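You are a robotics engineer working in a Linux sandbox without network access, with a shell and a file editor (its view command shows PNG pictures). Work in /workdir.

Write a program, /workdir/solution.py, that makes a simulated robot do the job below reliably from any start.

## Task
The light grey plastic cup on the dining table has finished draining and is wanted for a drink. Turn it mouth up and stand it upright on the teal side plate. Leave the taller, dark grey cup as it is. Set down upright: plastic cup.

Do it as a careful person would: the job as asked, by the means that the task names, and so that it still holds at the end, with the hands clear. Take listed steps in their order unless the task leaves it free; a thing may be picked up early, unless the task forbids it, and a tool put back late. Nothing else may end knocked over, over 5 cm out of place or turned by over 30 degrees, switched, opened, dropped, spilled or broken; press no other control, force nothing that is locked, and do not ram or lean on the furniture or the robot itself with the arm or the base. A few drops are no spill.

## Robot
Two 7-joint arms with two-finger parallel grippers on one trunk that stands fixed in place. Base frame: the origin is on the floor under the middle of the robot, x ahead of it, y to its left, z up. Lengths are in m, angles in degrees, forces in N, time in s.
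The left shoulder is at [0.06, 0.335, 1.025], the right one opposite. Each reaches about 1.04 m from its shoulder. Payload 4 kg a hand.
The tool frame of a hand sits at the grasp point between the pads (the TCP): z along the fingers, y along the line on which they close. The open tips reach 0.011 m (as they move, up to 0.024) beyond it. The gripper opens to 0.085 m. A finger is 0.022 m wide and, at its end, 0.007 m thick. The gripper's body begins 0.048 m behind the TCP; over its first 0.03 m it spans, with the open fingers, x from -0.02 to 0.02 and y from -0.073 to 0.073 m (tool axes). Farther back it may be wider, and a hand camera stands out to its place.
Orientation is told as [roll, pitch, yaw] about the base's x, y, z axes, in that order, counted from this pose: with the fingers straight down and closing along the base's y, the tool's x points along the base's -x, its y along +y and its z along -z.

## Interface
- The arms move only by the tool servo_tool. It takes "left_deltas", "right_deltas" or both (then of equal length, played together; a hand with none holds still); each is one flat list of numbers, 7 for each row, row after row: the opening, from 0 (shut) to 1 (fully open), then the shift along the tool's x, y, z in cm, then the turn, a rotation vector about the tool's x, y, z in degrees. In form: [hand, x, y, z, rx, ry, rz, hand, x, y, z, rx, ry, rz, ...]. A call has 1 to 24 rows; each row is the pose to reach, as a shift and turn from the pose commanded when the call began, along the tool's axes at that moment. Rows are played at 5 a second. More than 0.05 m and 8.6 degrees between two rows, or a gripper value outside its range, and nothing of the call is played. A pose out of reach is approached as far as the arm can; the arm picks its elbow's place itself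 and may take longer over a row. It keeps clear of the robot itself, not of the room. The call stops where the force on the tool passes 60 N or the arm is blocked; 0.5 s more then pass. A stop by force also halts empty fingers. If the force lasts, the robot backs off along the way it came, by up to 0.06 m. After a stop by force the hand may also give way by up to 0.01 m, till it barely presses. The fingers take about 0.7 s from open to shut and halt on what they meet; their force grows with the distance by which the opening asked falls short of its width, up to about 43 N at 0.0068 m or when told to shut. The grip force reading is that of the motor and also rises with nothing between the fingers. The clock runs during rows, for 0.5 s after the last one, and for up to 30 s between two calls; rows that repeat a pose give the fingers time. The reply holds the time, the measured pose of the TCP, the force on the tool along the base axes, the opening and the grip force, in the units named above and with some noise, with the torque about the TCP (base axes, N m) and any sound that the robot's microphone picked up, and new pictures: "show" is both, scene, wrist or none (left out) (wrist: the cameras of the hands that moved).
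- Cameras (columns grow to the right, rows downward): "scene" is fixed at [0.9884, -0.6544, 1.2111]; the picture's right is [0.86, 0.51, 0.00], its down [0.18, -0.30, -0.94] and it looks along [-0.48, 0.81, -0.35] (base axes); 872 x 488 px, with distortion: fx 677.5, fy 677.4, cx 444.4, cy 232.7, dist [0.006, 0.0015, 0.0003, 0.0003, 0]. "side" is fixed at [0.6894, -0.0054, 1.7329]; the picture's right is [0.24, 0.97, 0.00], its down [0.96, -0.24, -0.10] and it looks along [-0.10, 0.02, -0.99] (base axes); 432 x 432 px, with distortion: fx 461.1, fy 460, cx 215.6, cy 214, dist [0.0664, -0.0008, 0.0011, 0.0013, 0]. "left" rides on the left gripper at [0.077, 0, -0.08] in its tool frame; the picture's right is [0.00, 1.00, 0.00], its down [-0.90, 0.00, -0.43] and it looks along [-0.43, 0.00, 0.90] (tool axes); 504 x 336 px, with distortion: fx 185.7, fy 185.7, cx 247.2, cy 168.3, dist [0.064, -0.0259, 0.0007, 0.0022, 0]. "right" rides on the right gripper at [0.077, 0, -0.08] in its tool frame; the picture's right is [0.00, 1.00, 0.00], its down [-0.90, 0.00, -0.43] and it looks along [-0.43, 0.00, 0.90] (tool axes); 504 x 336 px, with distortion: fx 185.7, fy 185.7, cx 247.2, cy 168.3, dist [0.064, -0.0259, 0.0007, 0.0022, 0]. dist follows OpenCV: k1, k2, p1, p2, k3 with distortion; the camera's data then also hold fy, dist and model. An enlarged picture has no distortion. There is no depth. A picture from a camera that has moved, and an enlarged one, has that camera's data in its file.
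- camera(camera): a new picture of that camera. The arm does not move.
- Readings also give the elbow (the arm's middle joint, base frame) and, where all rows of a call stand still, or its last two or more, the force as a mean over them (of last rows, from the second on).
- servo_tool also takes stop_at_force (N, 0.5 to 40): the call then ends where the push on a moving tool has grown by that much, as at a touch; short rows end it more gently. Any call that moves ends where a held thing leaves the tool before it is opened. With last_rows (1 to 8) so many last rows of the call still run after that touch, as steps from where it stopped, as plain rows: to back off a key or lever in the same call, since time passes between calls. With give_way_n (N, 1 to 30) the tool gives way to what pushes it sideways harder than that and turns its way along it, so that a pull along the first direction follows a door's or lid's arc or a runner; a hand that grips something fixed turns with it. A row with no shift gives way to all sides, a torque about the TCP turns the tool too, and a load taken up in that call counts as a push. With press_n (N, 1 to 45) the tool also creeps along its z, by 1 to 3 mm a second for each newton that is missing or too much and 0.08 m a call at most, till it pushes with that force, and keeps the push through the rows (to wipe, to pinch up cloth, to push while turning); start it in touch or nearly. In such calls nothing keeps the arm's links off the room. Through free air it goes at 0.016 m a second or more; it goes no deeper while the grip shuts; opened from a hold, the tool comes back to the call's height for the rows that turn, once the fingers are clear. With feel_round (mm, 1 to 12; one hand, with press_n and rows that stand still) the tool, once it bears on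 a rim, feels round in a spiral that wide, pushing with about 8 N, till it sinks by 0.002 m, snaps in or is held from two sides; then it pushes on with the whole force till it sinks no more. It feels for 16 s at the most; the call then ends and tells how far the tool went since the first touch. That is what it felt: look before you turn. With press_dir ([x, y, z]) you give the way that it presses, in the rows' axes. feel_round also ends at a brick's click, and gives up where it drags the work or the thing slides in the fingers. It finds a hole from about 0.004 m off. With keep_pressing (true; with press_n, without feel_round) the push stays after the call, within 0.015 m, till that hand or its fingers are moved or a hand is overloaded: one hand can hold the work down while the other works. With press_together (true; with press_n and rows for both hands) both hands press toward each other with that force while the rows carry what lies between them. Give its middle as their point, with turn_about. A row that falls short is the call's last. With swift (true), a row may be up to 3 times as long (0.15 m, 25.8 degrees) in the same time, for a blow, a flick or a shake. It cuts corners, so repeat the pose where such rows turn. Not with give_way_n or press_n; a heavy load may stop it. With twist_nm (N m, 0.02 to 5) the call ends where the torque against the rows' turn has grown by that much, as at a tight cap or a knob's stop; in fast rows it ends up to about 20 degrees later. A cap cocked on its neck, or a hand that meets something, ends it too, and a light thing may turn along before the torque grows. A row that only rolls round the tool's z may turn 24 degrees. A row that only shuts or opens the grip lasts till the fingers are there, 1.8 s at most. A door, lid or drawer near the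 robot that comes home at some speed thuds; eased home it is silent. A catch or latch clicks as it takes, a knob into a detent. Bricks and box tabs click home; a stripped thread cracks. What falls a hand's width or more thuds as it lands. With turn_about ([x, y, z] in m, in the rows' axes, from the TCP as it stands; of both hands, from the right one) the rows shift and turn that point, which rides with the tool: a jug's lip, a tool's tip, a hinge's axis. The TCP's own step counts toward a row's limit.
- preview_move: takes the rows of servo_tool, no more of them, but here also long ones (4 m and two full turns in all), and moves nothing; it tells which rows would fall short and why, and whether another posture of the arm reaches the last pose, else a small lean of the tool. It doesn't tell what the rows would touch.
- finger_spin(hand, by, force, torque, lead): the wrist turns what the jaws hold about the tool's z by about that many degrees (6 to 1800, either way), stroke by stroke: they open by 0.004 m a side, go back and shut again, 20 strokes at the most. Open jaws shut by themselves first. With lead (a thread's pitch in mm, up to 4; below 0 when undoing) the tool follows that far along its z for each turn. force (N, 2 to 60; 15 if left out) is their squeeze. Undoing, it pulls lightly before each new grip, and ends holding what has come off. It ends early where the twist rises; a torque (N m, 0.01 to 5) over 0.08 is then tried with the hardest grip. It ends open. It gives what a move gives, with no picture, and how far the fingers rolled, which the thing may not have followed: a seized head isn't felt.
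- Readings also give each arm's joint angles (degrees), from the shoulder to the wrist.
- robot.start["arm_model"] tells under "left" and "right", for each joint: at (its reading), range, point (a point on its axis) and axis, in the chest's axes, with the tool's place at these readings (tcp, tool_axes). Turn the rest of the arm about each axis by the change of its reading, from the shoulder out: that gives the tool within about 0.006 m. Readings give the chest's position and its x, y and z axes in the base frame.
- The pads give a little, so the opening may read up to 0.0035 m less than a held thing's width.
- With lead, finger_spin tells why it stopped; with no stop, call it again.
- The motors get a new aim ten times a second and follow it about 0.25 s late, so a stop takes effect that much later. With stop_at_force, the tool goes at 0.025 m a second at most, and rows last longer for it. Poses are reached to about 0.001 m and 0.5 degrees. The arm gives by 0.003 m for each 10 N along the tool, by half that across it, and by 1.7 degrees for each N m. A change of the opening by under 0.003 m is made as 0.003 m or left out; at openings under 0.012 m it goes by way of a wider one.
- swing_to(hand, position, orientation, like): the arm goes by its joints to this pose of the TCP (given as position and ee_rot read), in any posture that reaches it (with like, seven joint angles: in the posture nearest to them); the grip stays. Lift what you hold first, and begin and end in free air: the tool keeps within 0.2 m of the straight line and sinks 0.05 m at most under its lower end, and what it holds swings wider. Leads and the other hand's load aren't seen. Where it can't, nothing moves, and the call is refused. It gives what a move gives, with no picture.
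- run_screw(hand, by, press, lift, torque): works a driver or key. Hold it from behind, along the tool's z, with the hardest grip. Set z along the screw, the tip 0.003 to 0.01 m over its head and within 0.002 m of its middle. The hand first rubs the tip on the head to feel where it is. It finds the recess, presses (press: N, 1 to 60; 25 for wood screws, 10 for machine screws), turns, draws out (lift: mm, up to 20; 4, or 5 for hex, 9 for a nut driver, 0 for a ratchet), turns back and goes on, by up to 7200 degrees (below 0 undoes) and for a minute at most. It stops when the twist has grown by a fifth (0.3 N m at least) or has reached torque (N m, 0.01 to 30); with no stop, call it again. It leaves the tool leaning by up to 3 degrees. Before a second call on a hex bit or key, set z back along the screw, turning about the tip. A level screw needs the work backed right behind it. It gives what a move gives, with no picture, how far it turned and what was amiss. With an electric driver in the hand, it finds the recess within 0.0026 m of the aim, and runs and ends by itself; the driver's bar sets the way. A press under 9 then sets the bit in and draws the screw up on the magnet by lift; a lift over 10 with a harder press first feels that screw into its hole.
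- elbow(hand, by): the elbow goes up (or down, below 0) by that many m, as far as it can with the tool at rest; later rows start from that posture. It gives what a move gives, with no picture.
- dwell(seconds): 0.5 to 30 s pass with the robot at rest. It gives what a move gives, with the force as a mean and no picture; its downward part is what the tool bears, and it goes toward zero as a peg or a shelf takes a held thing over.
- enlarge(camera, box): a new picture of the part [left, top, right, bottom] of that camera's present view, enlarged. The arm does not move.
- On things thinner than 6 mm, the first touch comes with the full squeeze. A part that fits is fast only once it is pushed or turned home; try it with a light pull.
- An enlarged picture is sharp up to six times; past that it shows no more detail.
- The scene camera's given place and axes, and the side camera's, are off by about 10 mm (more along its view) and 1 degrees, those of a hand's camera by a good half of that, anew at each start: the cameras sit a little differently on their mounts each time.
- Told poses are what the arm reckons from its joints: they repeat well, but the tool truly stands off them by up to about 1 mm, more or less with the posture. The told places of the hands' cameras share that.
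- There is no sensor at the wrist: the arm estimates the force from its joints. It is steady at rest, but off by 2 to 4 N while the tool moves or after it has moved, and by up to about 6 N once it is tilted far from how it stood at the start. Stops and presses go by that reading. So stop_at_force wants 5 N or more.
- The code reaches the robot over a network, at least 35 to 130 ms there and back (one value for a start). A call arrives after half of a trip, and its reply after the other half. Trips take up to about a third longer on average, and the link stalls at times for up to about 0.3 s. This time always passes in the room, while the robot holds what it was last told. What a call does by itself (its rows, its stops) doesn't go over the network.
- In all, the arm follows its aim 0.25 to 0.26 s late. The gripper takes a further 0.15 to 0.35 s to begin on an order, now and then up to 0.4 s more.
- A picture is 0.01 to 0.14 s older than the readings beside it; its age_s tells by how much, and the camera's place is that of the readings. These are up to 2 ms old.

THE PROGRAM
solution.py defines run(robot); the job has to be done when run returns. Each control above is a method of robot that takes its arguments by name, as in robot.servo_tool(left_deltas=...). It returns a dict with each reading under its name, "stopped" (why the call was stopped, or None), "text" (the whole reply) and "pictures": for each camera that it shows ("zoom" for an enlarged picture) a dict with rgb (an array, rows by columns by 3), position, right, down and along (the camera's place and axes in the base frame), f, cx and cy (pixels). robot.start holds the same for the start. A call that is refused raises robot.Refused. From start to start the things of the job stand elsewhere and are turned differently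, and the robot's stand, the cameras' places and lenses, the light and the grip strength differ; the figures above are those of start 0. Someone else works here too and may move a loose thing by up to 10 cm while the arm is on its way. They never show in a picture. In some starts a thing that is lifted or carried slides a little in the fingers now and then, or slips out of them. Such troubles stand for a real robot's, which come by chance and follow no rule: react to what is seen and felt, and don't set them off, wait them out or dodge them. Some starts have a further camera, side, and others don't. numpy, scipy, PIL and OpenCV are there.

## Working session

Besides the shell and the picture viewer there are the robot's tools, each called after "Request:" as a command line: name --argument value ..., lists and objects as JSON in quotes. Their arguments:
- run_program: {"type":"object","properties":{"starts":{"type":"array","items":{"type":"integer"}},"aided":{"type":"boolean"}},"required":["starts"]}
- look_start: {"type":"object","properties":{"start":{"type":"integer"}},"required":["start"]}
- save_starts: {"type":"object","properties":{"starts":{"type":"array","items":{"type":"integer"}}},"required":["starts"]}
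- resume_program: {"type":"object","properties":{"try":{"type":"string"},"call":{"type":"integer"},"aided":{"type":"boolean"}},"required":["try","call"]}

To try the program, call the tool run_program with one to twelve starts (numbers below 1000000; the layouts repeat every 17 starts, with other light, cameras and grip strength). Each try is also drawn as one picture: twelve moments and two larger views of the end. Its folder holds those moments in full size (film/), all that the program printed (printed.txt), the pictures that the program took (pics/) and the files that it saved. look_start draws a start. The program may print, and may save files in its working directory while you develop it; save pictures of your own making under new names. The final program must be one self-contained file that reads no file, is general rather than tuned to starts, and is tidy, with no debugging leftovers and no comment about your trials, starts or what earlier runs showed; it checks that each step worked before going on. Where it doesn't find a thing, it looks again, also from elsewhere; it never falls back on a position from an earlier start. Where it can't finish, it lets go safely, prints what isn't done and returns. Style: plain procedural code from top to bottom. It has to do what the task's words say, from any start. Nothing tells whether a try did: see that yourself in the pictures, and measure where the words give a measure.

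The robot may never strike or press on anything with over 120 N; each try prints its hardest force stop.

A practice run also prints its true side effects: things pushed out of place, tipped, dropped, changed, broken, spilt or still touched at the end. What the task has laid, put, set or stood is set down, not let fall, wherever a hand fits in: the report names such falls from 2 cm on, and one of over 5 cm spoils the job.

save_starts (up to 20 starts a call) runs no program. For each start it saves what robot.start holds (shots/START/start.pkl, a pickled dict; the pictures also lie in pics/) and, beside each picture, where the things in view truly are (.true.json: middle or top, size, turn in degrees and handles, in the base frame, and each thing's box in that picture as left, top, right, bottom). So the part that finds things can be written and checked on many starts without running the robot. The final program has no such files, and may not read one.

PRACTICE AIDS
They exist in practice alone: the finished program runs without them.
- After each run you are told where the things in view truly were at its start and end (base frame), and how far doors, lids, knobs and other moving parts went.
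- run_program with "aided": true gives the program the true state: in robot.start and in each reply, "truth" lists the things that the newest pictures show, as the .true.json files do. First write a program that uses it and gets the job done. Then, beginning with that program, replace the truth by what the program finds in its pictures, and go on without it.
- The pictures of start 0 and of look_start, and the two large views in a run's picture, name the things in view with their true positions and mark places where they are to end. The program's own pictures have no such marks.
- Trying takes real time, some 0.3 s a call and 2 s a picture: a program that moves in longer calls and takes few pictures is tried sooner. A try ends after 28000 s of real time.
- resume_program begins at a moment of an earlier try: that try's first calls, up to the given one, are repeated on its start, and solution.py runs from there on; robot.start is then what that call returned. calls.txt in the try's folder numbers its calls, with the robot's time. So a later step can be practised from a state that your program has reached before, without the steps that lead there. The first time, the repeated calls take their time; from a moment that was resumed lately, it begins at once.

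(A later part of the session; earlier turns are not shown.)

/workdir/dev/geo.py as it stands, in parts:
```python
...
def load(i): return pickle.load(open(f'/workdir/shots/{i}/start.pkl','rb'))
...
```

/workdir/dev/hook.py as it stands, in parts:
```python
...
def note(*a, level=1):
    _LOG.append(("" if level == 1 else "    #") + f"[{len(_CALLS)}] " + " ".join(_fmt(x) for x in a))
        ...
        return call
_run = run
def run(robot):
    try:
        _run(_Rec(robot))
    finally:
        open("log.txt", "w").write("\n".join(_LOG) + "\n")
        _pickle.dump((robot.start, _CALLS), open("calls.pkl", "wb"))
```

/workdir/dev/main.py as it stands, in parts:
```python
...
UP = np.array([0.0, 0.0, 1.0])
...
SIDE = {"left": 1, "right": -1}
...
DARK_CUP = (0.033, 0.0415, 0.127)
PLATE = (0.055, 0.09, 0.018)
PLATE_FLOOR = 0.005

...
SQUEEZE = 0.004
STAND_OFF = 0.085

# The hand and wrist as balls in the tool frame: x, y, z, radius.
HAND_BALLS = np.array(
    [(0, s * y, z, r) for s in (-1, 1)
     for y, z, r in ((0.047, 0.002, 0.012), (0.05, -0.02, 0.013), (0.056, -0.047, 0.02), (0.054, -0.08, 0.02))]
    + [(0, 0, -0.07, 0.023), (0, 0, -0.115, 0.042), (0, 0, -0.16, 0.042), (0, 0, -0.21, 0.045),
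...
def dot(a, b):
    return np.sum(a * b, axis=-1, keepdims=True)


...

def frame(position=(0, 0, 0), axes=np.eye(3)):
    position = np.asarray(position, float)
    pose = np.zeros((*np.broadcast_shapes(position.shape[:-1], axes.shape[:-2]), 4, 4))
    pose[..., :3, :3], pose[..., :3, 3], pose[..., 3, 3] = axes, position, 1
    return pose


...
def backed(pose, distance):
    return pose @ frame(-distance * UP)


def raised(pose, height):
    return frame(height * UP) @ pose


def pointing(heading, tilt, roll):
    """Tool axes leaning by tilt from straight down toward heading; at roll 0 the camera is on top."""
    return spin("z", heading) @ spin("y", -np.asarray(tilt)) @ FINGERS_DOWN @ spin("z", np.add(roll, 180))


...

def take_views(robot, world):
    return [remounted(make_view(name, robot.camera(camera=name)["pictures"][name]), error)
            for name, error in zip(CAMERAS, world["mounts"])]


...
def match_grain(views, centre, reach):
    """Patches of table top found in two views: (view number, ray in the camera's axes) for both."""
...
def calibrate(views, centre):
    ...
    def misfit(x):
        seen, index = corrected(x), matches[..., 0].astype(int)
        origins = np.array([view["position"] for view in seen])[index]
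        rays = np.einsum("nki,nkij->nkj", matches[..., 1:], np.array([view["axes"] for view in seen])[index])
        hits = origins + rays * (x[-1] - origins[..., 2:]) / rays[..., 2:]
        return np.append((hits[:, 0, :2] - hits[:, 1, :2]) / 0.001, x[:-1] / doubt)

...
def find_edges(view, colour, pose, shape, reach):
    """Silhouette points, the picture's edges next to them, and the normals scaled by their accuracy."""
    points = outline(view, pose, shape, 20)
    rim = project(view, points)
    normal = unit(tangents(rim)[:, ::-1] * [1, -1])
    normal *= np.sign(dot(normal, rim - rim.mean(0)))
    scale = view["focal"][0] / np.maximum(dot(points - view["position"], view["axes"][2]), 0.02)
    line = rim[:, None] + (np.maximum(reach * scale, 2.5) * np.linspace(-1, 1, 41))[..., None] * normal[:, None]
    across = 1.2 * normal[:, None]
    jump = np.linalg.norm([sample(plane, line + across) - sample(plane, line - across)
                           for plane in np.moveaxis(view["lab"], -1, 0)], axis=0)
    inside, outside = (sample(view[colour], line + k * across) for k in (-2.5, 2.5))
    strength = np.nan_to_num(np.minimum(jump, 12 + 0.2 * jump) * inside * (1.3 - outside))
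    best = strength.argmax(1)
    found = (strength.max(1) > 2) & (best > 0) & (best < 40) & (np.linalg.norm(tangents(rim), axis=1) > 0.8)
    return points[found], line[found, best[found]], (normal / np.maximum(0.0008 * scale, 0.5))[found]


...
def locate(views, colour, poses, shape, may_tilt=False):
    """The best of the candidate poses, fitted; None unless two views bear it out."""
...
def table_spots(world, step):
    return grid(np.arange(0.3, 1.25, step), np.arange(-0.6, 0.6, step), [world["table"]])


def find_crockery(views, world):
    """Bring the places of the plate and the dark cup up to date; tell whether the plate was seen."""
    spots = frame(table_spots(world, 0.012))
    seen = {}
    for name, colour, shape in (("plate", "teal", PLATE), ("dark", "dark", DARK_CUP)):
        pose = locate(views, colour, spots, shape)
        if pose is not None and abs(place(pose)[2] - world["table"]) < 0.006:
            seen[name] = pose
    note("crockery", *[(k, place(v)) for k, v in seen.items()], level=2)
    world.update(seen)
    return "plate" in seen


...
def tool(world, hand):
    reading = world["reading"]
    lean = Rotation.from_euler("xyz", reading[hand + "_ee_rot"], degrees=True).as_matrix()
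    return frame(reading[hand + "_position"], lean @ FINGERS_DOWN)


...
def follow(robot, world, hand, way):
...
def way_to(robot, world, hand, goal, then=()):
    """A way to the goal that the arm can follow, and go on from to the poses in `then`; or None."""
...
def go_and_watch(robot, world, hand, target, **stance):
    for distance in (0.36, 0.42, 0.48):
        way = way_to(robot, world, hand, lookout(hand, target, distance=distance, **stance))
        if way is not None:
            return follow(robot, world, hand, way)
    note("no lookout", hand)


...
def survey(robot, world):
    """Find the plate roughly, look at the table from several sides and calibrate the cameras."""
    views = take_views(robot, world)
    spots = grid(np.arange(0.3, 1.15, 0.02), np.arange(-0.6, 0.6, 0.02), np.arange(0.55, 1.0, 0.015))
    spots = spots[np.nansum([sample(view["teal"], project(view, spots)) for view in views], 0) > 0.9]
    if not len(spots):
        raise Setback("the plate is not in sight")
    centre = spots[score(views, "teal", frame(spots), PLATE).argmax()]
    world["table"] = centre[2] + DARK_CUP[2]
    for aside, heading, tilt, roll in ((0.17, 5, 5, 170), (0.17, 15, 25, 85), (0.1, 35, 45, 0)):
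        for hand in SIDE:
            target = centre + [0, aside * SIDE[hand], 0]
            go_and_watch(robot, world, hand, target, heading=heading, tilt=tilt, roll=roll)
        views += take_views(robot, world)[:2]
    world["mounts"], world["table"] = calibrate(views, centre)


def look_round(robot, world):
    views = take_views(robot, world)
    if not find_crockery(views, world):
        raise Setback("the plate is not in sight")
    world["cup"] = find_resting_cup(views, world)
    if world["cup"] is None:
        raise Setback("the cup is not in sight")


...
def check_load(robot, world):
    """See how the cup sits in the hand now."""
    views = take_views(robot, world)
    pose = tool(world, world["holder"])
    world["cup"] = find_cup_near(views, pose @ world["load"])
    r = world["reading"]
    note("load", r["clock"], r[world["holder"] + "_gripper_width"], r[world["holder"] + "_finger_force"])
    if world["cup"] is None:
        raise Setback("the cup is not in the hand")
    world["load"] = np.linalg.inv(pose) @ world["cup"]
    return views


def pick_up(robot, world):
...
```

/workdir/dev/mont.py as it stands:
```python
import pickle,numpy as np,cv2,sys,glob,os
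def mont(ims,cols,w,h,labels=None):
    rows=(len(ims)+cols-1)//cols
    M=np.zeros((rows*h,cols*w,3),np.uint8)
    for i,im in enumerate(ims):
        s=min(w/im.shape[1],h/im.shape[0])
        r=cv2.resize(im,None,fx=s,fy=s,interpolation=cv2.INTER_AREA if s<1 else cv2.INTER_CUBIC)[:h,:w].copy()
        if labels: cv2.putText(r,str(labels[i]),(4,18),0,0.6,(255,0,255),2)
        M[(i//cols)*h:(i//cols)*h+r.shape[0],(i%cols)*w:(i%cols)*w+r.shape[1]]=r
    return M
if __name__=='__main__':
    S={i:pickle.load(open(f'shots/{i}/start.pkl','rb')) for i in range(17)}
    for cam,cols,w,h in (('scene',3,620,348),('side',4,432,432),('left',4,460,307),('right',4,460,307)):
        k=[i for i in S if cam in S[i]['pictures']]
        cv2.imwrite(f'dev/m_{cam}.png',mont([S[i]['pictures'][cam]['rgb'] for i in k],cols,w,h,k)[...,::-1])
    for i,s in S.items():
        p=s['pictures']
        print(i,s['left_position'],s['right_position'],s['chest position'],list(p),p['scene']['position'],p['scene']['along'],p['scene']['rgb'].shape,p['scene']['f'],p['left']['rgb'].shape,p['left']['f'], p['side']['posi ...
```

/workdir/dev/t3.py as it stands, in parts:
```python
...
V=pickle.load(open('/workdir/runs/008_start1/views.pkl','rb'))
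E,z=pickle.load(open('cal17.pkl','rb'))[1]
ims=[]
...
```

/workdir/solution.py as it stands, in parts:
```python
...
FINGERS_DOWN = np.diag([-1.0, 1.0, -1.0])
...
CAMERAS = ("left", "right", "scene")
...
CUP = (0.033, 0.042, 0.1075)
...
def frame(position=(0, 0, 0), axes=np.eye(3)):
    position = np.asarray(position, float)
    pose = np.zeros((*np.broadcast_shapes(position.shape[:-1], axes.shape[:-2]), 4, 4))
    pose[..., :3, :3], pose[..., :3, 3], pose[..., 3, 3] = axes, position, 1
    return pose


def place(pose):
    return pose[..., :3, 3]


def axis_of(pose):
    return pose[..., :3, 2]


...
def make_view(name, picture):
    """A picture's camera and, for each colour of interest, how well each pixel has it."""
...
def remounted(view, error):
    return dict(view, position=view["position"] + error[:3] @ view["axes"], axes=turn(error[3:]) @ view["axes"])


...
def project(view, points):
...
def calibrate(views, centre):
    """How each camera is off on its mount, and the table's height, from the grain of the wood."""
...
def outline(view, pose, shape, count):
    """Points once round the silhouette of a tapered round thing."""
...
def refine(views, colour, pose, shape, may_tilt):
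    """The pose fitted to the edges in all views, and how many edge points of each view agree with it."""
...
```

```bash
cd /workdir; cat runs/009_start0/log.txt; cat runs/009_start0/calls.txt | tr '\n' ';'
```

```text
[6] preview right hand would fall short: row 14, 15 (row 14: joint 4 at its end (1 is at the shoulder); short by 0.023 m and 0.0 degrees; no clear posture reaches the last pose from here; it does with the tool turned by [10.0, -11.0, 1.0] degrees about the base axes)
[7] preview right hand would fall short: row 13, 14, 15 (row 13: joint 4 at its end (1 is at the shoulder); short by 0.008 m and 0.0 degrees; no clear posture reaches the last pose from here; it does with the tool turned by [19.0, -23.0, 1.0] degrees about the base axes)
[8] preview right hand would fall short: row 13, 14, 15 (row 13: joint 4, 6 at its end (1 is at the shoulder); short by 0.022 m and 0.0 degrees; no clear posture reaches the last pose from here; it does with the tool turned by [19.0, -23.0, 1.0] degrees about the base axes)
[8] no lookout right
[25] calib 1060 0.6027 0.7609
    #[28]    cand teal [0.786,0.048,0.761] [0.,0.,1.] 0.8019 0.798 (12 21 16)
    #[28]    cand teal [0.786,0.048,0.761] [0.,0.,1.] 0.6158 0.798 (10 21 16)
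    #[28]    cand teal [0.763,0.058,0.75] [0.,0.,1.] 0.4109 0.4817 (1 4 3)
    #[28]    cand teal [0.834,0.045,0.763] [0.,0.,1.] 0.3297 0.3307 (1 2 2)
    #[28]    cand dark [0.628,-0.054,0.761] [0.,0.,1.] 0.7558 0.7463 (56 72 9)
    #[28]    cand dark [0.555,-0.365,0.804] [0.,0.,1.] 0.4948 0.5204 (0 2 15)
    #[28]    cand dark [0.533,-0.35,0.753] [0.,0.,1.] 0.4489 0.3996 (0 0 17)
    #[28]    cand dark [0.539,-0.353,0.756] [0.,0.,1.] 0.4208 0.4001 (0 0 16)
    #[28] crockery (plate [0.786,0.048,0.761]) (dark [0.628,-0.054,0.761])
    #[28]    cand light [0.79,-0.151,0.865] [-0.042,-0.005,-0.999] 0.7268 0.7292 (21 51 30)
    #[28]    cand light [0.778,-0.144,0.752] [0.127,-0.109,0.986] 0.6504 0.6743 (16 28 15)
    #[28]    cand light [0.856,-0.137,0.786] [-0.976,-0.178,0.121] 0.4936 0.5115 (17 27 8)
    #[28]    cand light [0.749,-0.151,0.807] [0.953,0.064,-0.295] 0.4919 0.4919 (5 33 7)
[28] cup [0.79,-0.151,0.865] [-0.042,-0.005,-0.999]
[29] pick right [0.789,-0.151,0.843] [0.457,0.59,-0.665]
    #[33]    cand teal [0.786,0.047,0.761] [0.,0.,1.] 0.844 0.8411 (14 20 16)
    #[33]    cand teal [0.786,0.047,0.761] [0.,0.,1.] 0.6003 0.8411 (14 20 16)
    #[33]    cand teal [0.786,0.047,0.761] [0.,0.,1.] 0.4768 0.8411 (14 20 16)
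    #[33]    cand teal [0.829,0.033,0.768] [0.,0.,1.] 0.3528 0.2982 (2 3 2)
    #[33]    cand dark [0.628,-0.054,0.761] [0.,0.,1.] 0.6482 0.6537 (59 50 12)
    #[33]    cand dark [0.551,-0.363,0.801] [0.,0.,1.] 0.4899 0.5196 (0 2 14)
    #[33]    cand dark [0.534,-0.351,0.753] [0.,0.,1.] 0.4496 0.4002 (0 2 18)
    #[33]    cand dark [0.537,-0.352,0.755] [0.,0.,1.] 0.4204 0.4002 (0 2 18)
    #[33] crockery (plate [0.786,0.047,0.761]) (dark [0.628,-0.054,0.761])
    #[33]    cand light [0.849,-0.227,0.869] [0.026,0.004,-1.] 0.6718 0.715 (36 66 3)
    #[33]    cand light [0.844,-0.218,0.756] [0.071,-0.148,0.986] 0.6102 0.5735 (14 37 9)
    #[33]    cand light [0.817,-0.207,0.785] [0.947,-0.319,0.034] 0.5936 0.5733 (6 23 7)
    #[33]    cand light [0.926,-0.217,0.782] [-0.988,-0.124,0.09] 0.5646 0.6052 (11 12 7)
[33] cup [0.849,-0.227,0.869] [0.026,0.004,-1.]
1 0.1 s camera;2 0.3 s camera;3 0.3 s camera;4 0.6 s preview_move;5 4.4 s servo_tool;6 4.4 s preview_move;7 4.5 s preview_move;8 4.6 s preview_move;9 4.6 s camera;10 4.7 s camera;11 4.8 s camera;12 4.9 s preview_move;13 8.5 s servo_tool;14 8.6 s preview_move;15 12.1 s servo_tool;16 12.2 s camera;17 12.3 s camera;18 12.4 s camera;19 12.5 s preview_move;20 15.8 s servo_tool;21 15.9 s preview_move;22 19.3 s servo_tool;23 19.3 s camera;24 19.4 s camera;25 19.5 s camera;26 21.4 s camera;27 21.5 s camera;28 21.6 s camera;29 23.0 s preview_move;30 25.2 s servo_tool;31 25.2 s camera;32 25.3 s camera;33 25.4 s camera;34 29.3 s dwell;35 29.4 s camera;36 29.4 s camera;37 29.5 s camera;
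```

View /workdir/runs/009_start0/film.png

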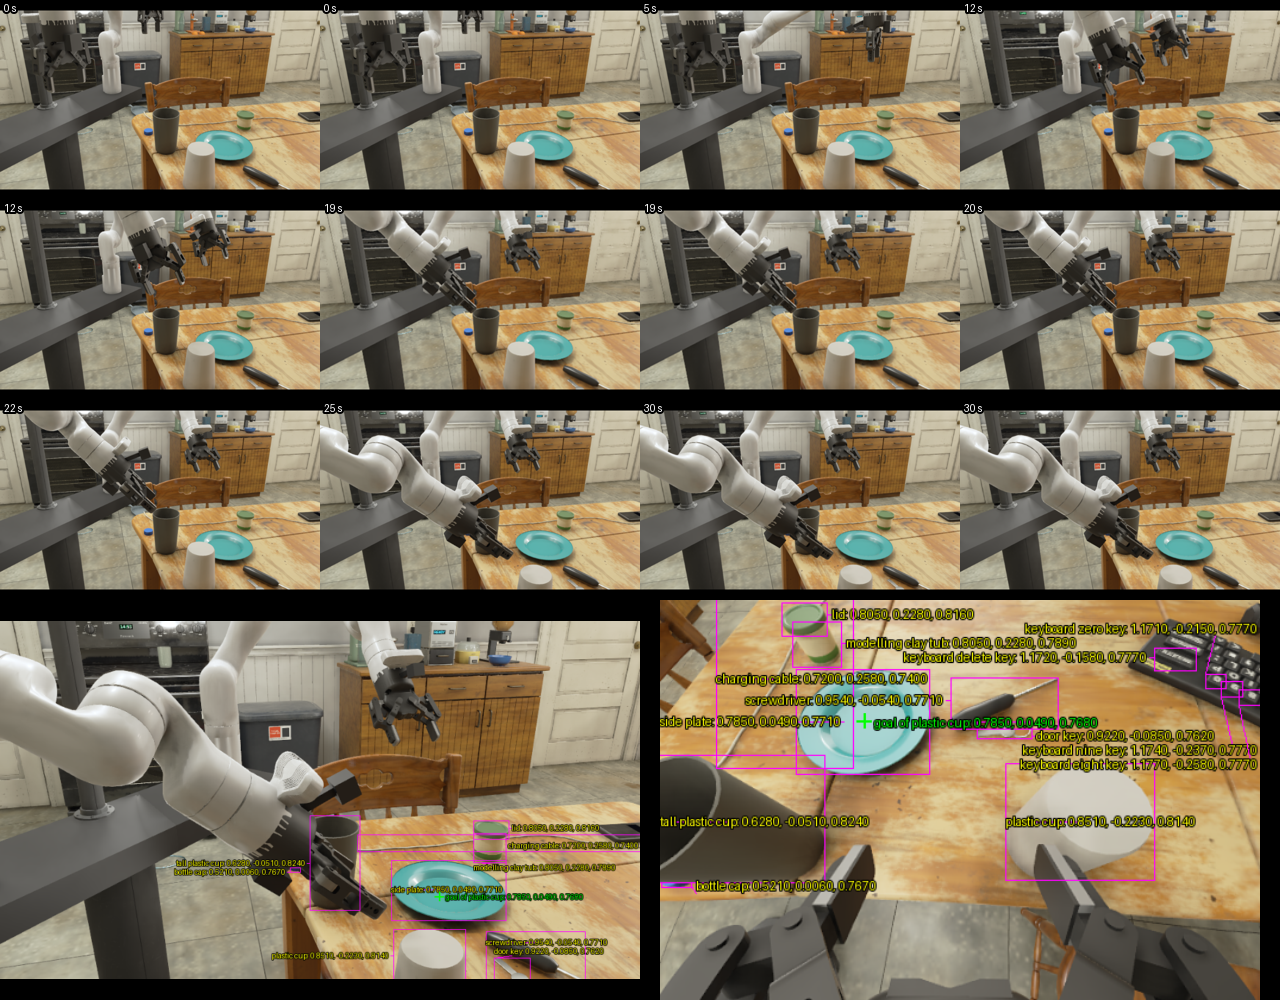

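```bash
cd /workdir/dev; cat > util.py <<'E'
import sys,pickle,glob,warnings
warnings.simplefilter('ignore')
sys.path.insert(0,'/workdir')
import solution as S
from solution import *
from mont import mont
np.set_printoptions(precision=4,suppress=True,linewidth=200)
def calls(run):
    return pickle.load(open(glob.glob(f'/workdir/runs/{run}/calls.pkl')[0],'rb'))
def pics(run):
    st,C=calls(run)
    return [(i+1,kw['camera'],r['pictures'][kw['camera']]) for i,(n,kw,r) in enumerate(C) if n=='camera']
def draw(view,rgb,pose,shape,size=260,margin=1.6):
    uv=project(view,outline(view,pose,shape,14));c=(uv.max(0)+uv.min(0))/2;k=size/(np.ptp(uv,axis=0).max()*margin)
    im=cv2.warpAffine(rgb,np.array([[k,0,size/2-k*c[0]],[0,k,size/2-k*c[1]]]),(size,size),flags=cv2.INTER_CUBIC)
    for a in uv: cv2.circle(im,tuple(np.round((a-c)*k+size/2).astype(int)),1,(255,0,0),-1)
    return im
E
cat > t4.py <<'E'
from util import *
P=pics('009_start0')
raw=[make_view(n,p) for i,n,p in P]
for name,sel in (('survey',[v for v,(i,n,p) in zip(raw,P) if i<=25 and (n!='scene' or i<4)]),('all',[v for v,(i,n,p) in zip(raw,P) if i<=33 and (n!='scene' or i<4)])):
    M,z=calibrate(sel,np.array([.78,.06,.76]))
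    print(name,z,'\n',M*np.repeat([1000,57.3],3))
    for lo,xy in ((26,(.785,-.149)),(31,(.851,-.223))):
        vs=[remounted(v,M[CAMERAS.index(n)]) for v,(i,n,p) in zip(raw,P) if lo<=i<lo+3]
        T=frame([*xy,.8675],FINGERS_DOWN)
        for sub in (vs,vs[:2]):
            p,a=refine(sub,'light',T,CUP,True);print((place(p)-place(T))*1000,np.degrees(axis_of(p)[:2]),a)
import pickle
E,z=pickle.load(open('cal17.pkl','rb'))[0]
for k,v in E.items(): print(k,v*np.repeat([1000,57.3],3))
E
python3 t4.py
```

```text
survey 0.760854021107566 
 [[ -2.6643   6.1867 -11.1301   0.1411   0.5939   0.6114]
 [  4.2686   1.1903  -2.5544   0.0069   1.0356  -0.4326]
 [  1.6166  15.3923  12.2458  -0.317    0.6057   0.6577]]
[-1.1896 -1.6294  1.8025] [0.9607 0.0315] [53, 78, 3]
[-1.2738 -1.5307  1.8545] [ 1.018  -0.0419] [56, 78]
[-2.1673 -3.5131  1.6378] [1.4372 0.2195] [36, 66, 3]
[-2.5947 -3.4456  1.9465] [1.6837 0.2261] [37, 66]
all 0.7603556996296785 
 [[ -2.7663   6.295  -10.8243   0.1267   0.5828   0.5995]
 [  4.7447   0.6831  -2.1328   0.0589   1.076   -0.4064]
 [  0.3137  14.8221  10.7937  -0.2401   0.5656   0.7085]]
[-1.0987 -1.5769  1.7879] [1.0132 0.0043] [53, 78, 3]
[-1.2226 -1.5053  1.8754] [ 1.0756 -0.0363] [56, 79]
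[-2.0116 -3.1904  1.6737] [1.4445 0.0449] [38, 66, 3]
[-2.236  -3.1149  1.8686] [1.5923 0.0234] [40, 66]
left [-2.3333  5.4757 -9.9367  0.1934  0.6295  0.5619]
right [ 4.2806  0.5957 -1.7581  0.0467  0.9899 -0.3924]
scene [ 4.3089 15.6306 12.1459 -0.2782  0.7225  0.5094]
side [0. 0. 0. 0. 0. 0.]
```

```bash
cd /workdir/dev; cat > t5.py <<'E'
from util import *
st,C=calls('009_start0')
for i,(n,kw,r) in enumerate(C):
    if i>=28 and 'right_position' in r: print(i+1,n,r['clock'],r['right_position'],r['right_ee_rot'])
    if i>=28 and 'right' in r['pictures']: print(i+1,r['pictures']['right']['position'],r['pictures']['right']['along'],r['pictures']['right']['age_s'])
E17=pickle.load(open('cal17.pkl','rb'))
for s in (0,2,7,11):
    V=pickle.load(open(glob.glob(f'/workdir/runs/00[67]_start{s}/views.pkl')[0],'rb'))
    raw=[make_view(n,p) for r in V for n,p in r['pictures'].items() if n in('left','right')]
    M,z=calibrate(raw,np.array([.76,.06,.76]))
    vs=[remounted(v,M[CAMERAS.index(v['name'])]) for v in raw]
    m=match_grain(vs,np.array([.76,.06,z]),3)
    idx=m[...,0].astype(int);cam=np.array([CAMERAS.index(v['name']) for v in raw])[idx]
    for mode in ('none','f','f+c+k','perview','tilt'):
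        def mis(x):
            seen=[remounted(v,x[:12].reshape(2,6)[CAMERAS.index(v['name'])]+(x[21:].reshape(-1,6)[k] if mode=='perview' else 0)) for k,v in enumerate(raw)]
            o=np.array([v['position'] for v in seen])[idx]
            c=m[...,1:]/m[...,3:];I=x[13:21].reshape(2,4)[cam]
            if mode in('f','f+c+k'): c[...,:2]*=1+I[...,:1]
            if mode=='f+c+k': c[...,:2]=c[...,:2]*(1+I[...,1:2]*dot(c[...,:2],c[...,:2]))+I[...,2:]
            rays=np.einsum('nki,nkij->nkj',c,np.array([v['axes'] for v in seen])[idx])
            nn=np.array([x[13],x[14],1]) if mode=='tilt' else UP
            h=o+rays*dot(np.array([.76,0,x[12]])-o,nn)/dot(rays,nn)
            return np.r_[((h[:,0,:2]-h[:,1,:2])/.001).ravel(),x[:12]/.007,x[13:21]/.02,x[21:]/np.tile([.0005]*3+[.002]*3,len(raw))]
        x0=np.r_[M[:2].ravel(),z,np.zeros(8+6*len(raw))]
        f=least_squares(mis,x0,loss='cauchy',x_scale=.01)
        print(s,mode,np.median(np.abs(f.fun[:2*len(m)])).round(3),f.x[12].round(4),f.x[13:21],(f.x[[0,1,2,6,7,8]]*1000).round(1))
        if mode=='perview' and s==0: print(f.x[21:].reshape(-1,6)*np.repeat([1000,57.3],3))
E
python3 t5.py
```

```text
30 servo_tool 25.2 [0.7497, -0.2002, 0.8999] [-2.5, 48.3, -130.9]
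32 [ 0.746  -0.2099  1.0103] [ 0.2242  0.3164 -0.9217] 0.024
34 dwell 29.3 [0.7498, -0.2002, 0.9] [-2.4, 48.3, -130.9]
36 [ 0.7461 -0.2099  1.0104] [ 0.2247  0.316  -0.9218] 0.032
0 none 0.555 0.7593 [0. 0. 0. 0. 0. 0. 0. 0.] [-2.5  5.5 -9.7  4.4  0.7 -1.9]
0 f 0.548 0.7594 [ 0.0028  0.      0.      0.     -0.004   0.      0.      0.    ] [-2.2  5.6 -8.3  4.7  0.4 -4. ]
0 f+c+k 0.508 0.7597 [ 0.0024  0.0009  0.0013  0.0022 -0.0027  0.0045  0.0037  0.0049] [-2.4  5.2 -8.6  2.8 -0.7 -2.5]
0 perview 0.456 0.761 [ 0. -0. -0.  0. -0. -0.  0.  0.] [-1.7  4.8 -8.9  4.4  0.7 -1.4]
[[ 0.1319 -0.0109  0.5053 -0.0104 -0.102  -0.0011]
 [ 0.2677  0.0736  2.2819  0.091   0.0663 -0.0071]
 [ 0.0042  0.304  -0.3039 -0.0588 -0.0359  0.0048]
 [-1.0568 -0.079   0.5586  0.0316 -0.0101 -0.0136]
 [-1.4334 -0.1191 -0.8039  0.0075  0.1217  0.04  ]
 [-0.4418 -0.1475 -0.2696 -0.1485  0.0285  0.0266]
 [ 0.0446 -0.0986  0.2288  0.2271  0.2447 -0.0853]
 [ 0.3145  0.1771 -0.1832 -0.0156 -0.178   0.0109]]
0 tilt 0.545 0.7593 [-0.     0.002  0.     0.     0.     0.     0.     0.   ] [-2.8  5.5 -9.8  4.5  0.4 -1.7]
2 none 0.619 0.7591 [0. 0. 0. 0. 0. 0. 0. 0.] [-3.6 -6.  14.4 -2.3 -6.2  2.1]
2 f 0.593 0.759 [-0.0018  0.      0.      0.      0.0187  0.      0.      0.    ] [-4.1 -6.1 13.6 -2.2 -4.4 11.8]
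2 f+c+k 0.601 0.7594 [-0.0028  0.0037  0.0018  0.0044  0.017  -0.0059  0.0054  0.0005] [-4.6 -7.  13.7 -5.8 -4.5  8.7]
2 perview 0.329 0.7617 [ 0.  0. -0.  0. -0.  0. -0. -0.] [-3.6 -5.8 13.8 -2.7 -5.2  2.7]
2 tilt 0.601 0.7595 [0.0027 0.0001 0.     0.     0.     0.     0.     0.    ] [-3.7 -5.8 14.4 -2.1 -5.9  1.8]
7 none 0.609 0.759 [0. 0. 0. 0. 0. 0. 0. 0.] [ 0.4  3.3 -0.6  5.9  0.3  3. ]
7 f 0.616 0.7591 [0.002  0.     0.     0.     0.0096 0.     0.     0.    ] [0.2 3.4 0.4 5.7 0.9 7.7]
7 f+c+k 0.529 0.7592 [ 0.0034  0.0003  0.0046  0.0084  0.0111 -0.0017 -0.0003  0.0055] [-0.9  1.4  1.   5.5 -0.6  7.9]
7 perview 0.454 0.7606 [-0. -0. -0.  0.  0.  0.  0.  0.] [ 0.2  3.1 -0.1  6.1  0.1  3.5]
7 tilt 0.609 0.7596 [ 0.0038 -0.0015  0.      0.      0.      0.      0.      0.    ] [ 0.5  3.5 -0.5  6.2  0.8  2.4]
11 none 0.742 0.7614 [0. 0. 0. 0. 0. 0. 0. 0.] [ 2.7 -3.1 -9.5 -2.8  4.3 -0.9]
11 f 0.721 0.7616 [ 0.0065  0.      0.      0.     -0.0083  0.      0.      0.    ] [ 3.2 -2.5 -6.3 -2.7  3.6 -5.5]
11 f+c+k 0.651 0.7619 [ 0.0055 -0.0026 -0.0019  0.0015 -0.008   0.0077  0.0047 -0.0023] [ 3.5 -3.2 -7.6 -4.6  4.7 -3.6]
11 perview 0.002 1.0821 [-0.  0.  0. -0. -0. -0. -0. -0.] [-388.8   87.4  153.   -57.7   51.6  134.1]
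11 tilt 0.723 0.761 [-0.0024  0.0024  0.      0.      0.      0.      0.      0.    ] [ 2.5 -3.3 -9.5 -2.6  3.7 -0.2]
```

```bash
cd /workdir/dev; cat > t4.py <<'E'
from util import *
P=pics('009_start0')
raw=[make_view(n,p) for i,n,p in P]
M,z=calibrate([v for v,(i,n,p) in zip(raw,P) if i<=25 and (n!='scene' or i<4)],np.array([.78,.06,.76]))
ims=[]
for lo,xy in ((26,(.785,-.149)),(31,(.851,-.223))):
    T=frame([*xy,.8675],FINGERS_DOWN)
    for v,(i,n,p) in zip(raw,P):
        if lo<=i<lo+3: ims.append(draw(remounted(v,M[CAMERAS.index(n)]),p['rgb'],T,CUP,400,1.4))
cv2.imwrite('t.png',mont(ims,3,400,400)[...,::-1])
E
python3 t4.py
```

```text
(no output)
```

View /workdir/dev/t.png

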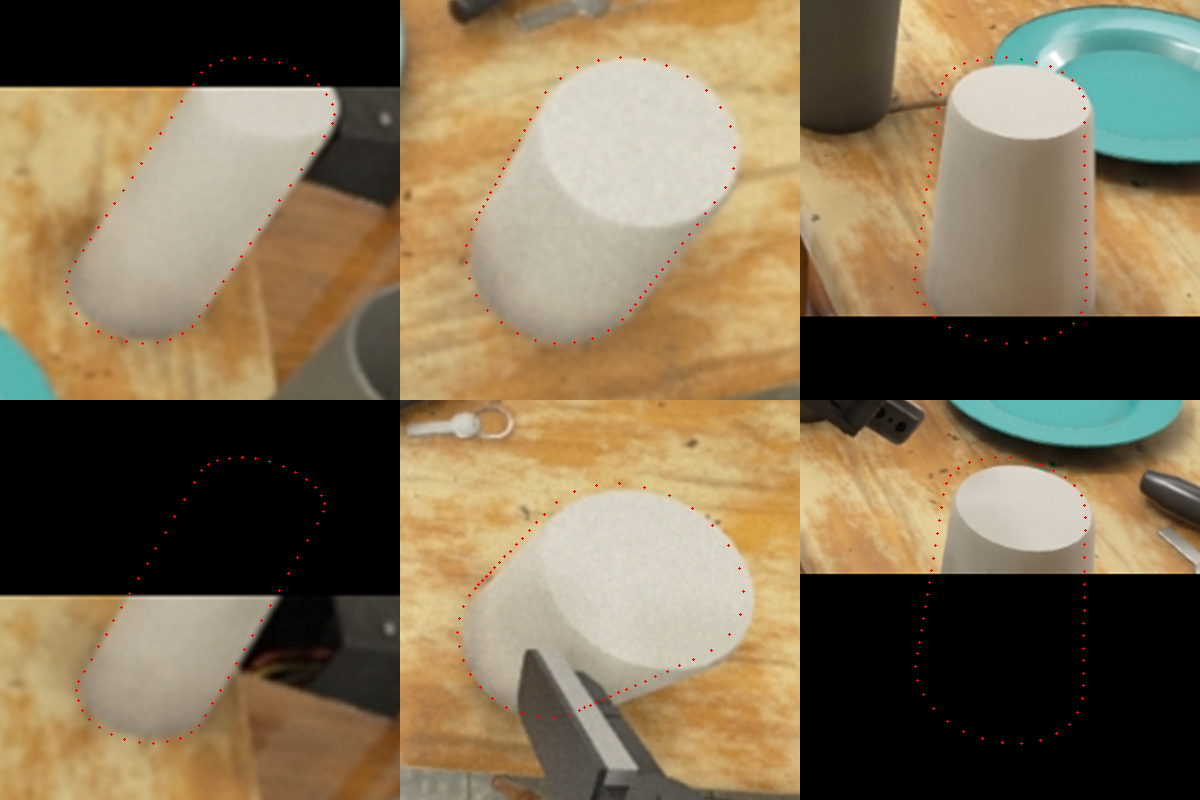

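```bash
cd /workdir; python3 - <<'E'
import re
s=open('dev/main.py').read()
def rep(a,b,n=1):
    global s
    assert s.count(a)>=1,a
    s=s.replace(a,b)
rep("PLATE = (0.055, 0.09, 0.018)\nPLATE_FLOOR = 0.005","PLATE = (0.055, 0.09, 0.022)\nPLATE_RIM = (0.09, 0.09, 0.003)\nPLATE_FLOOR = 0.008")
rep('''    spots = frame(table_spots(world, 0.012))
    seen = {}
    for name, colour, shape in (("plate", "teal", PLATE), ("dark", "dark", DARK_CUP)):
        pose = locate(views, colour, spots, shape)
        if pose is not None and abs(place(pose)[2] - world["table"]) < 0.006:
            seen[name] = pose''','''    spots = frame(table_spots(world, 0.012))
    seen = {}
    for name, colour, shape, height in (("plate", "teal", PLATE_RIM, 0.017), ("dark", "dark", DARK_CUP, 0)):
        pose = locate(views, colour, raised(spots, height), shape)
        if pose is not None and abs(place(pose)[2] - height - world["table"]) < 0.006:
            note("z", name, place(pose)[2] - height - world["table"], level=2)
            seen[name] = frame([*place(pose)[:2], world["table"]])''')
rep("points = outline(view, pose, shape, 20)","points = outline(view, pose, shape, 32)")
rep("(normal / np.maximum(0.0008 * scale, 0.5))[found]","(normal / np.maximum(accuracy * scale, 0.5))[found]")
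rep('''    best = strength.argmax(1)
''','''    best = strength.argmax(1)
    accuracy = 0.003 if view["name"] == "scene" else 0.001
''')
rep("frame(spots), PLATE).argmax()]","frame(spots), PLATE_RIM).argmax()]")
rep('''    world["table"] = centre[2] + DARK_CUP[2]
    for aside, heading, tilt, roll in ((0.17, 5, 5, 170), (0.17, 15, 25, 85), (0.1, 35, 45, 0)):
        for hand in SIDE:
            target = centre + [0, aside * SIDE[hand], 0]
            go_and_watch(robot, world, hand, target, heading=heading, tilt=tilt, roll=roll)
        views += take_views(robot, world)[:2]
    world["mounts"], world["table"] = calibrate(views, centre)''','''    world["table"] = centre[2] + DARK_CUP[2]
    for back, aside, height, heading, tilt, roll in SURVEY:
        for hand, side in SIDE.items():
            pose = frame(centre + [-back, side * aside, height], pointing(-side * heading, tilt, side * roll))
            way = way_to(robot, world, hand, pose)
            if way is not None:
                follow(robot, world, hand, way)
        views += take_views(robot, world, SIDE)
    world["mounts"], world["table"] = calibrate(views, centre - PLATE[2] * UP)''')
rep('''def take_views(robot, world):
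    return [remounted(make_view(name, robot.camera(camera=name)["pictures"][name]), error)
            for name, error in zip(CAMERAS, world["mounts"])]''','''def take_views(robot, world, names=CAMERAS):
    return [remounted(make_view(name, robot.camera(camera=name)["pictures"][name]),
                      world["mounts"][CAMERAS.index(name)]) for name in names]''')
rep('''STAND_OFF = 0.085
''','''STAND_OFF = 0.085

# Where the hands first look from: back, aside and up from the plate; heading, tilt, roll.
SURVEY = ((0.15, 0.13, 0.22, 5, 18, 175), (0.06, 0.14, 0.24, 15, 32, 85), (0.02, 0.12, 0.22, 30, 65, 10),
          (0.1, 0.19, 0.24, 35, 45, 0))
''')
rep('''        look_round(robot, world)
        pick_up(robot, world)
        hand_over''','''        look_round(robot, world)
        try:
            pick_up(robot, world)
        except Setback as e:
            print(world["reading"]["clock"], e)
            if "moved" not in str(e): raise
            pick_up(robot, world)
        hand_over''')
rep('''    note("load", r["clock"], r[world["holder"] + "_gripper_width"], r[world["holder"] + "_finger_force"])
''','''    note("load", r["clock"], r[world["holder"] + "_gripper_width"], r[world["holder"] + "_finger_force"], None if world["cup"] is None else 1000*place(np.linalg.inv(pose) @ backed(world["cup"], -0.045)))
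''')
open('dev/main.py','w').write(s)
E
cat dev/main.py dev/hook.py > solution.py; python3 -c "import solution"
```

```text
(no output)
```

Request:
run_program --starts '[0,1]'

```text
start 0: the program ran to its end; ended at 98 s after 106 calls; force stops 0; side effects: none; picture: runs/010_start0/film.png
truly, at the start (base frame, m): 
truly, at the end (base frame, m): plastic cup middle [0.787, 0.049, 0.819], turned 99.0 degrees; side plate middle [0.785, 0.05, 0.771], turned 135.0 degrees; lid middle [0.805, 0.228, 0.816], turned 135.0 degrees; tall plastic cup middle [0.628, -0.051, 0.824], turned 135.0 degrees; modelling clay tub middle [0.805, 0.228, 0.789], turned 135.0 degrees; charging cable middle [0.72, 0.258, 0.74]; bottle cap middle [0.521, 0.006, 0.767], turned 135.0 degrees; door key middle [0.922, -0.085, 0.762], turned 145.0 degrees; screwdriver middle [0.954, -0.054, 0.771], turned -97.0 degrees
truly, parts that move: keyboard zero key slides from 0 (shut) to 2 (open) mm: -0 at the start, -0 to -0 on the way, -0 at the end; keyboard delete key slides from 0 (shut) to 2 (open) mm: -0 at the start, -0 to -0 on the way, -0 at the end; keyboard nine key slides from 0 (shut) to 2 (open) mm: -0 at the start, -0 to -0 on the way, -0 at the end; keyboard eight key slides from 0 (shut) to 2 (open) mm: -0 at the start, -0 to -0 on the way, -0 at the end; keyboard p key slides from 0 (shut) to 2 (open) mm: -0 at the start, -0 to -0 on the way, -0 at the end; keyboard o key slides from 0 (shut) to 2 (open) mm: -0 at the start, -0 to -0 on the way, -0 at the end; keyboard i key slides from 0 (shut) to 2 (open) mm: -0 at the start, -0 to -0 on the way, -0 at the end; keyboard seven key slides from 0 (shut) to 2 (open) mm: -0 at the start, -0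 to -0 on the way, -0 at the end
33.0 the cup has moved
END [ 3.7 -1.9  5.4] 1.9

start 1: the program ran to its end; ended at 62 s after 73 calls; force stops 0; side effects: cup grey is still touched; picture: runs/010_start1/film.png
truly, at the start (base frame, m): 
truly, at the end (base frame, m): plastic cup middle [0.755, 0.12, 0.88], turned 133.0 degrees; side plate middle [0.714, 0.12, 0.771], turned 135.0 degrees; screwdriver middle [0.883, 0.016, 0.771], turned -97.0 degrees; lid middle [0.735, 0.299, 0.816], turned 135.0 degrees; modelling clay tub middle [0.735, 0.299, 0.789], turned 135.0 degrees; door key middle [0.852, -0.015, 0.762], turned 145.0 degrees; tall plastic cup middle [0.557, 0.02, 0.824], turned 135.0 degrees; charging cable middle [0.65, 0.328, 0.74]; bottle cap middle [0.45, 0.077, 0.767], turned 135.0 degrees; keyboard delete key middle [1.101, -0.087, 0.777], slid to -0.0 (shut 0.0, open 0.002); keyboard enter key middle [1.131, -0.082, 0.777], slid to -0.0 (shut 0.0, open 0.002); keyboard zero key middle [1.1, -0.145, 0.777], slid to -0.0 (shut 0.0, open 0.002); keyboard shift key middle [1.151, -0.074, 0.777], slid to -0.0 (shut 0.0, open 0.002)
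truly, parts that move: keyboard delete key slides from 0 (shut) to 2 (open) mm: -0 at the start, -0 to -0 on the way, -0 at the end; keyboard zero key slides from 0 (shut) to 2 (open) mm: -0 at the start, -0 to -0 on the way, -0 at the end; keyboard nine key slides from 0 (shut) to 2 (open) mm: -0 at the start, -0 to -0 on the way, -0 at the end; keyboard p key slides from 0 (shut) to 2 (open) mm: -0 at the start, -0 to -0 on the way, -0 at the end; keyboard enter key slides from 0 (shut) to 2 (open) mm: -0 at the start, -0 to -0 on the way, -0 at the end; keyboard colon key slides from 0 (shut) to 2 (open) mm: -0 at the start, -0 to -0 on the way, -0 at the end; keyboard shift key slides from 0 (shut) to 2 (open) mm: -0 at the start, -0 to -0 on the way, -0 at the end
SETBACK 58.9 the fingers closed on nothing
```

```bash
cd /workdir; for i in 0 1; do grep -v "#" runs/010_start$i/log.txt | cut -c1-250; echo; done
```

```text
[27] calib 2193 0.5844 0.7597
[30] cup [0.785,-0.15,0.869] [0.01,-0.003,-1.]
[31] pick right [0.785,-0.15,0.847] [0.389,0.661,-0.641]
[35] cup [0.846,-0.221,0.868] [0.012,-0.001,-1.]
[36] pick right [0.847,-0.221,0.846] [0.591,0.496,-0.636]
[40] cup [0.846,-0.221,0.868] [0.009,-0.001,-1.]
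[44] cup [0.847,-0.22,0.869] [0.008,-0.007,-1.]
[48] near [-0.841,-0.258,0.944] [-0.4,-0.8]
[49] grip right 0.07169 0.0728 20.2 (-0.4 3.2 0.8)
[53] near [-0.3,-4.7,-0.5] [6.8,19.6]
[53] load 46.6 0.0728 20.7 [-12.5,-9.9,15.9]
[53] meet 548 ((4.56 [0.15,0.47] 0.039) (4.61 [0.1,0.43] 0.048))
[55] give [0.833,0.022,0.864] [0.483,0.837,-0.259] take [0.823,0.054,0.853] [0.34,-0.718,-0.608] cup [-0.21,0.803,-0.557]
[59] near [-3.7,-0.7,4.] [4.4,-2.4]
[59] load 50.8 0.0728 20.8 [-16.2,-8.9,18.5]
[65] near [-0.035,0.129,-0.502] [1.036,-1.194]
[65] load 58 0.0728 20.2 [-16.7,-8.4,17.4]
[69] near [3.2,4.5,-1.6] [-7.6,-13.4]
[69] load 59.9 0.0728 20.5 [-16.7,-1.2,15.8]
[73] near [3.6,1.4,0.] [-12.5,-10.9]
[73] load 62.5 0.0728 20.2 [-14.3,8.2,16.2]
[74] grip left 0.07722 0.0756 19.4 (-0.3 -0.8 -3)
[79] near [-3.5,0.1,1.3] [11.6,8.4]
[79] load 70.2 0.0756 19.3 [-7.3,0.5,10.8]
[84] near [18.9,-9.9,-12.9] [-15.6,14.]
[84] load 73.5 0.0756 19.3 [-23.1,-6.2,13.3]
[85] place [0.787,0.05,0.84] [0.45,-0.769,-0.454] 0.03099
[90] near [-11.3,6.,17.2] [11.6,-15.6]
[90] load 81.3 0.0756 19.4 [-7.9,-1.4,12.6]
[94] near [-1.4,2.6,1.] [0.732,-1.147]
[94] load 84.3 0.0756 19.3 [-7.3,-0.,11.1]
[96] touch None 0.006054 (-1.1 -2.1 1.8)
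[99] near [0.9,-2.9,-0.6] [-0.477,1.668]
[99] load 89.4 0.0756 19.3 [-7.6,-1.4,12.1]
[106] cup [0.789,0.047,0.765] [-0.025,0.021,0.999]

[27] calib 2872 0.4611 0.759
[30] cup [0.714,-0.079,0.867] [0.002,-0.001,-1.]
[31] pick right [0.714,-0.079,0.845] [0.135,0.753,-0.643]
[35] cup [0.714,-0.08,0.868] [0.002,0.01,-1.]
[39] cup [0.714,-0.08,0.867] [0.,0.007,-1.]
[43] near [-0.656,0.388,-0.02] [0.138,-0.263]
[44] grip right 0.07169 0.0733 17.5 (3 -0.4 2)
[48] near [0.081,-0.212,0.191] [0.122,0.106]
[48] load 41.5 0.0733 17.5 [-17.5,0.2,15.9]
[48] meet 1177 ((4.54 [0.19,0.31] 0.041) (4.6 [0.,0.43] 0.045))
[50] give [0.754,0.097,0.902] [0.259,0.966,-0.] take [0.75,0.126,0.88] [0.536,-0.782,-0.318] cup [-0.036,0.671,-0.741]
[54] near [-0.53,0.767,-0.883] [0.24,-0.109]
[54] load 45.3 0.0733 18.4 [-16.3,0.6,15.9]
[60] near [0.615,0.58,0.92] [-0.775,-0.339]
[60] load 52.4 0.0733 17.7 [-16.8,0.5,16.7]
[64] near [0.435,-0.003,-0.239] [0.441,0.318]
[64] load 54.1 0.0733 17.6 [-16.5,-0.3,16.7]
[68] near [0.735,0.628,0.304] [-0.596,-0.37]
[68] load 56.3 0.0733 17.9 [-16.6,-0.6,17.2]
[69] grip left 0.07722 0.074 0.9 (-1.3 3.7 -1.4)
```

View /workdir/runs/010_start1/film.png

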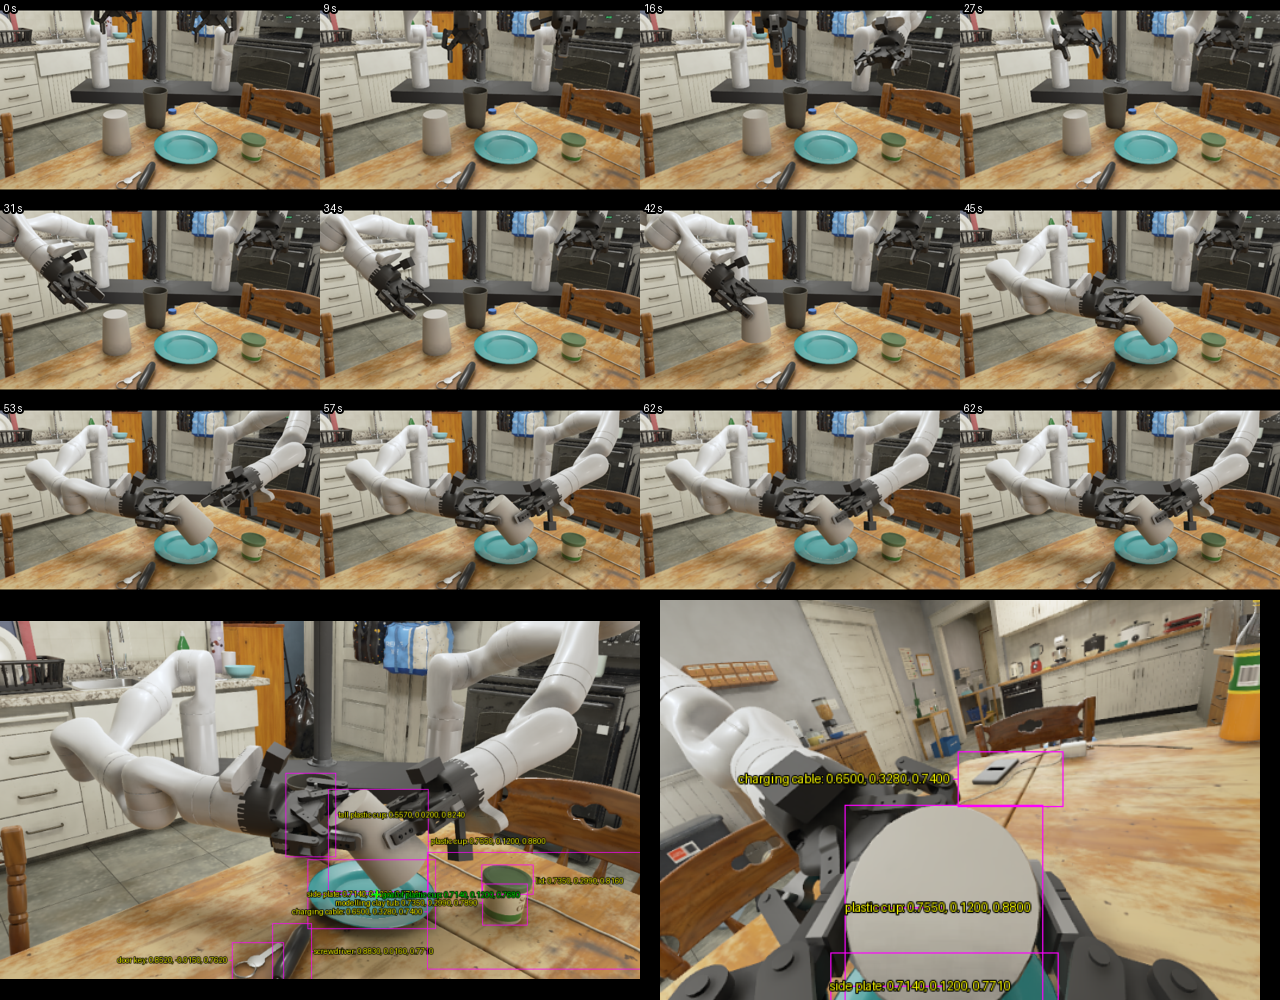

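```bash
cd /workdir; python3 - <<'E'
s=open('dev/hook.py').read()
s=s.replace("_run = run\n",'''_FITS = []
_locate = locate
def locate(views, colour, poses, shape, *a, **k):
    r = _locate(views, colour, poses, shape, *a, **k)
    _FITS.append((len(_CALLS), colour, shape, poses.mean(0), r, [{q: v[q] for q in ("name", "position", "axes", "focal", "centre", "dist")} for v in views]))
    return r
_run = run
''').replace('_pickle.dump((robot.start, _CALLS), open("calls.pkl", "wb"))','_pickle.dump((robot.start, _CALLS), open("calls.pkl", "wb"))\n        _pickle.dump(_FITS, open("fits.pkl", "wb"))')
open('dev/hook.py','w').write(s)
E
cd dev; cat > t4.py <<'E'
from util import *
P=pics('010_start0')
st,C=calls('010_start0')
raw=[make_view(n,p) for i,n,p in P]
M,z=calibrate([v for v,(i,n,p) in zip(raw,P) if i<=27],np.array([.78,.06,.76]))
print(M*np.repeat([1000,57.3],3))
ims=[]
def toolat(i,h):
    for n,kw,r in C[:i][::-1]:
        if h+'_position' in r: return tool({'reading':r},h)
load=np.linalg.inv(toolat(48,'right'))@frame([.847,-.22,.868],FINGERS_DOWN)
for hi in (48,53,59,69):
    T=toolat(hi,'right')@load
    for v,(i,n,p) in zip(raw,P):
        if hi-2<=i<=hi:
            v=remounted(v,M[CAMERAS.index(n)])
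            ims.append(draw(v,p['rgb'],T,CUP,300,1.5))
            ims.append(draw(v,(np.stack([v['light']]*3,-1)*255).astype(np.uint8),T,CUP,300,1.5))
cv2.imwrite('t.png',mont(ims,6,300,300)[...,::-1])
E
python3 t4.py
```

```text
[[-2.9366  5.4779 -9.9332  0.1954  0.5823  0.5719]
 [ 2.81    1.1726 -1.4835 -0.0134  0.8733 -0.4077]
 [ 2.0015 16.8197 14.0972 -0.2418  0.6208  0.825 ]]
```

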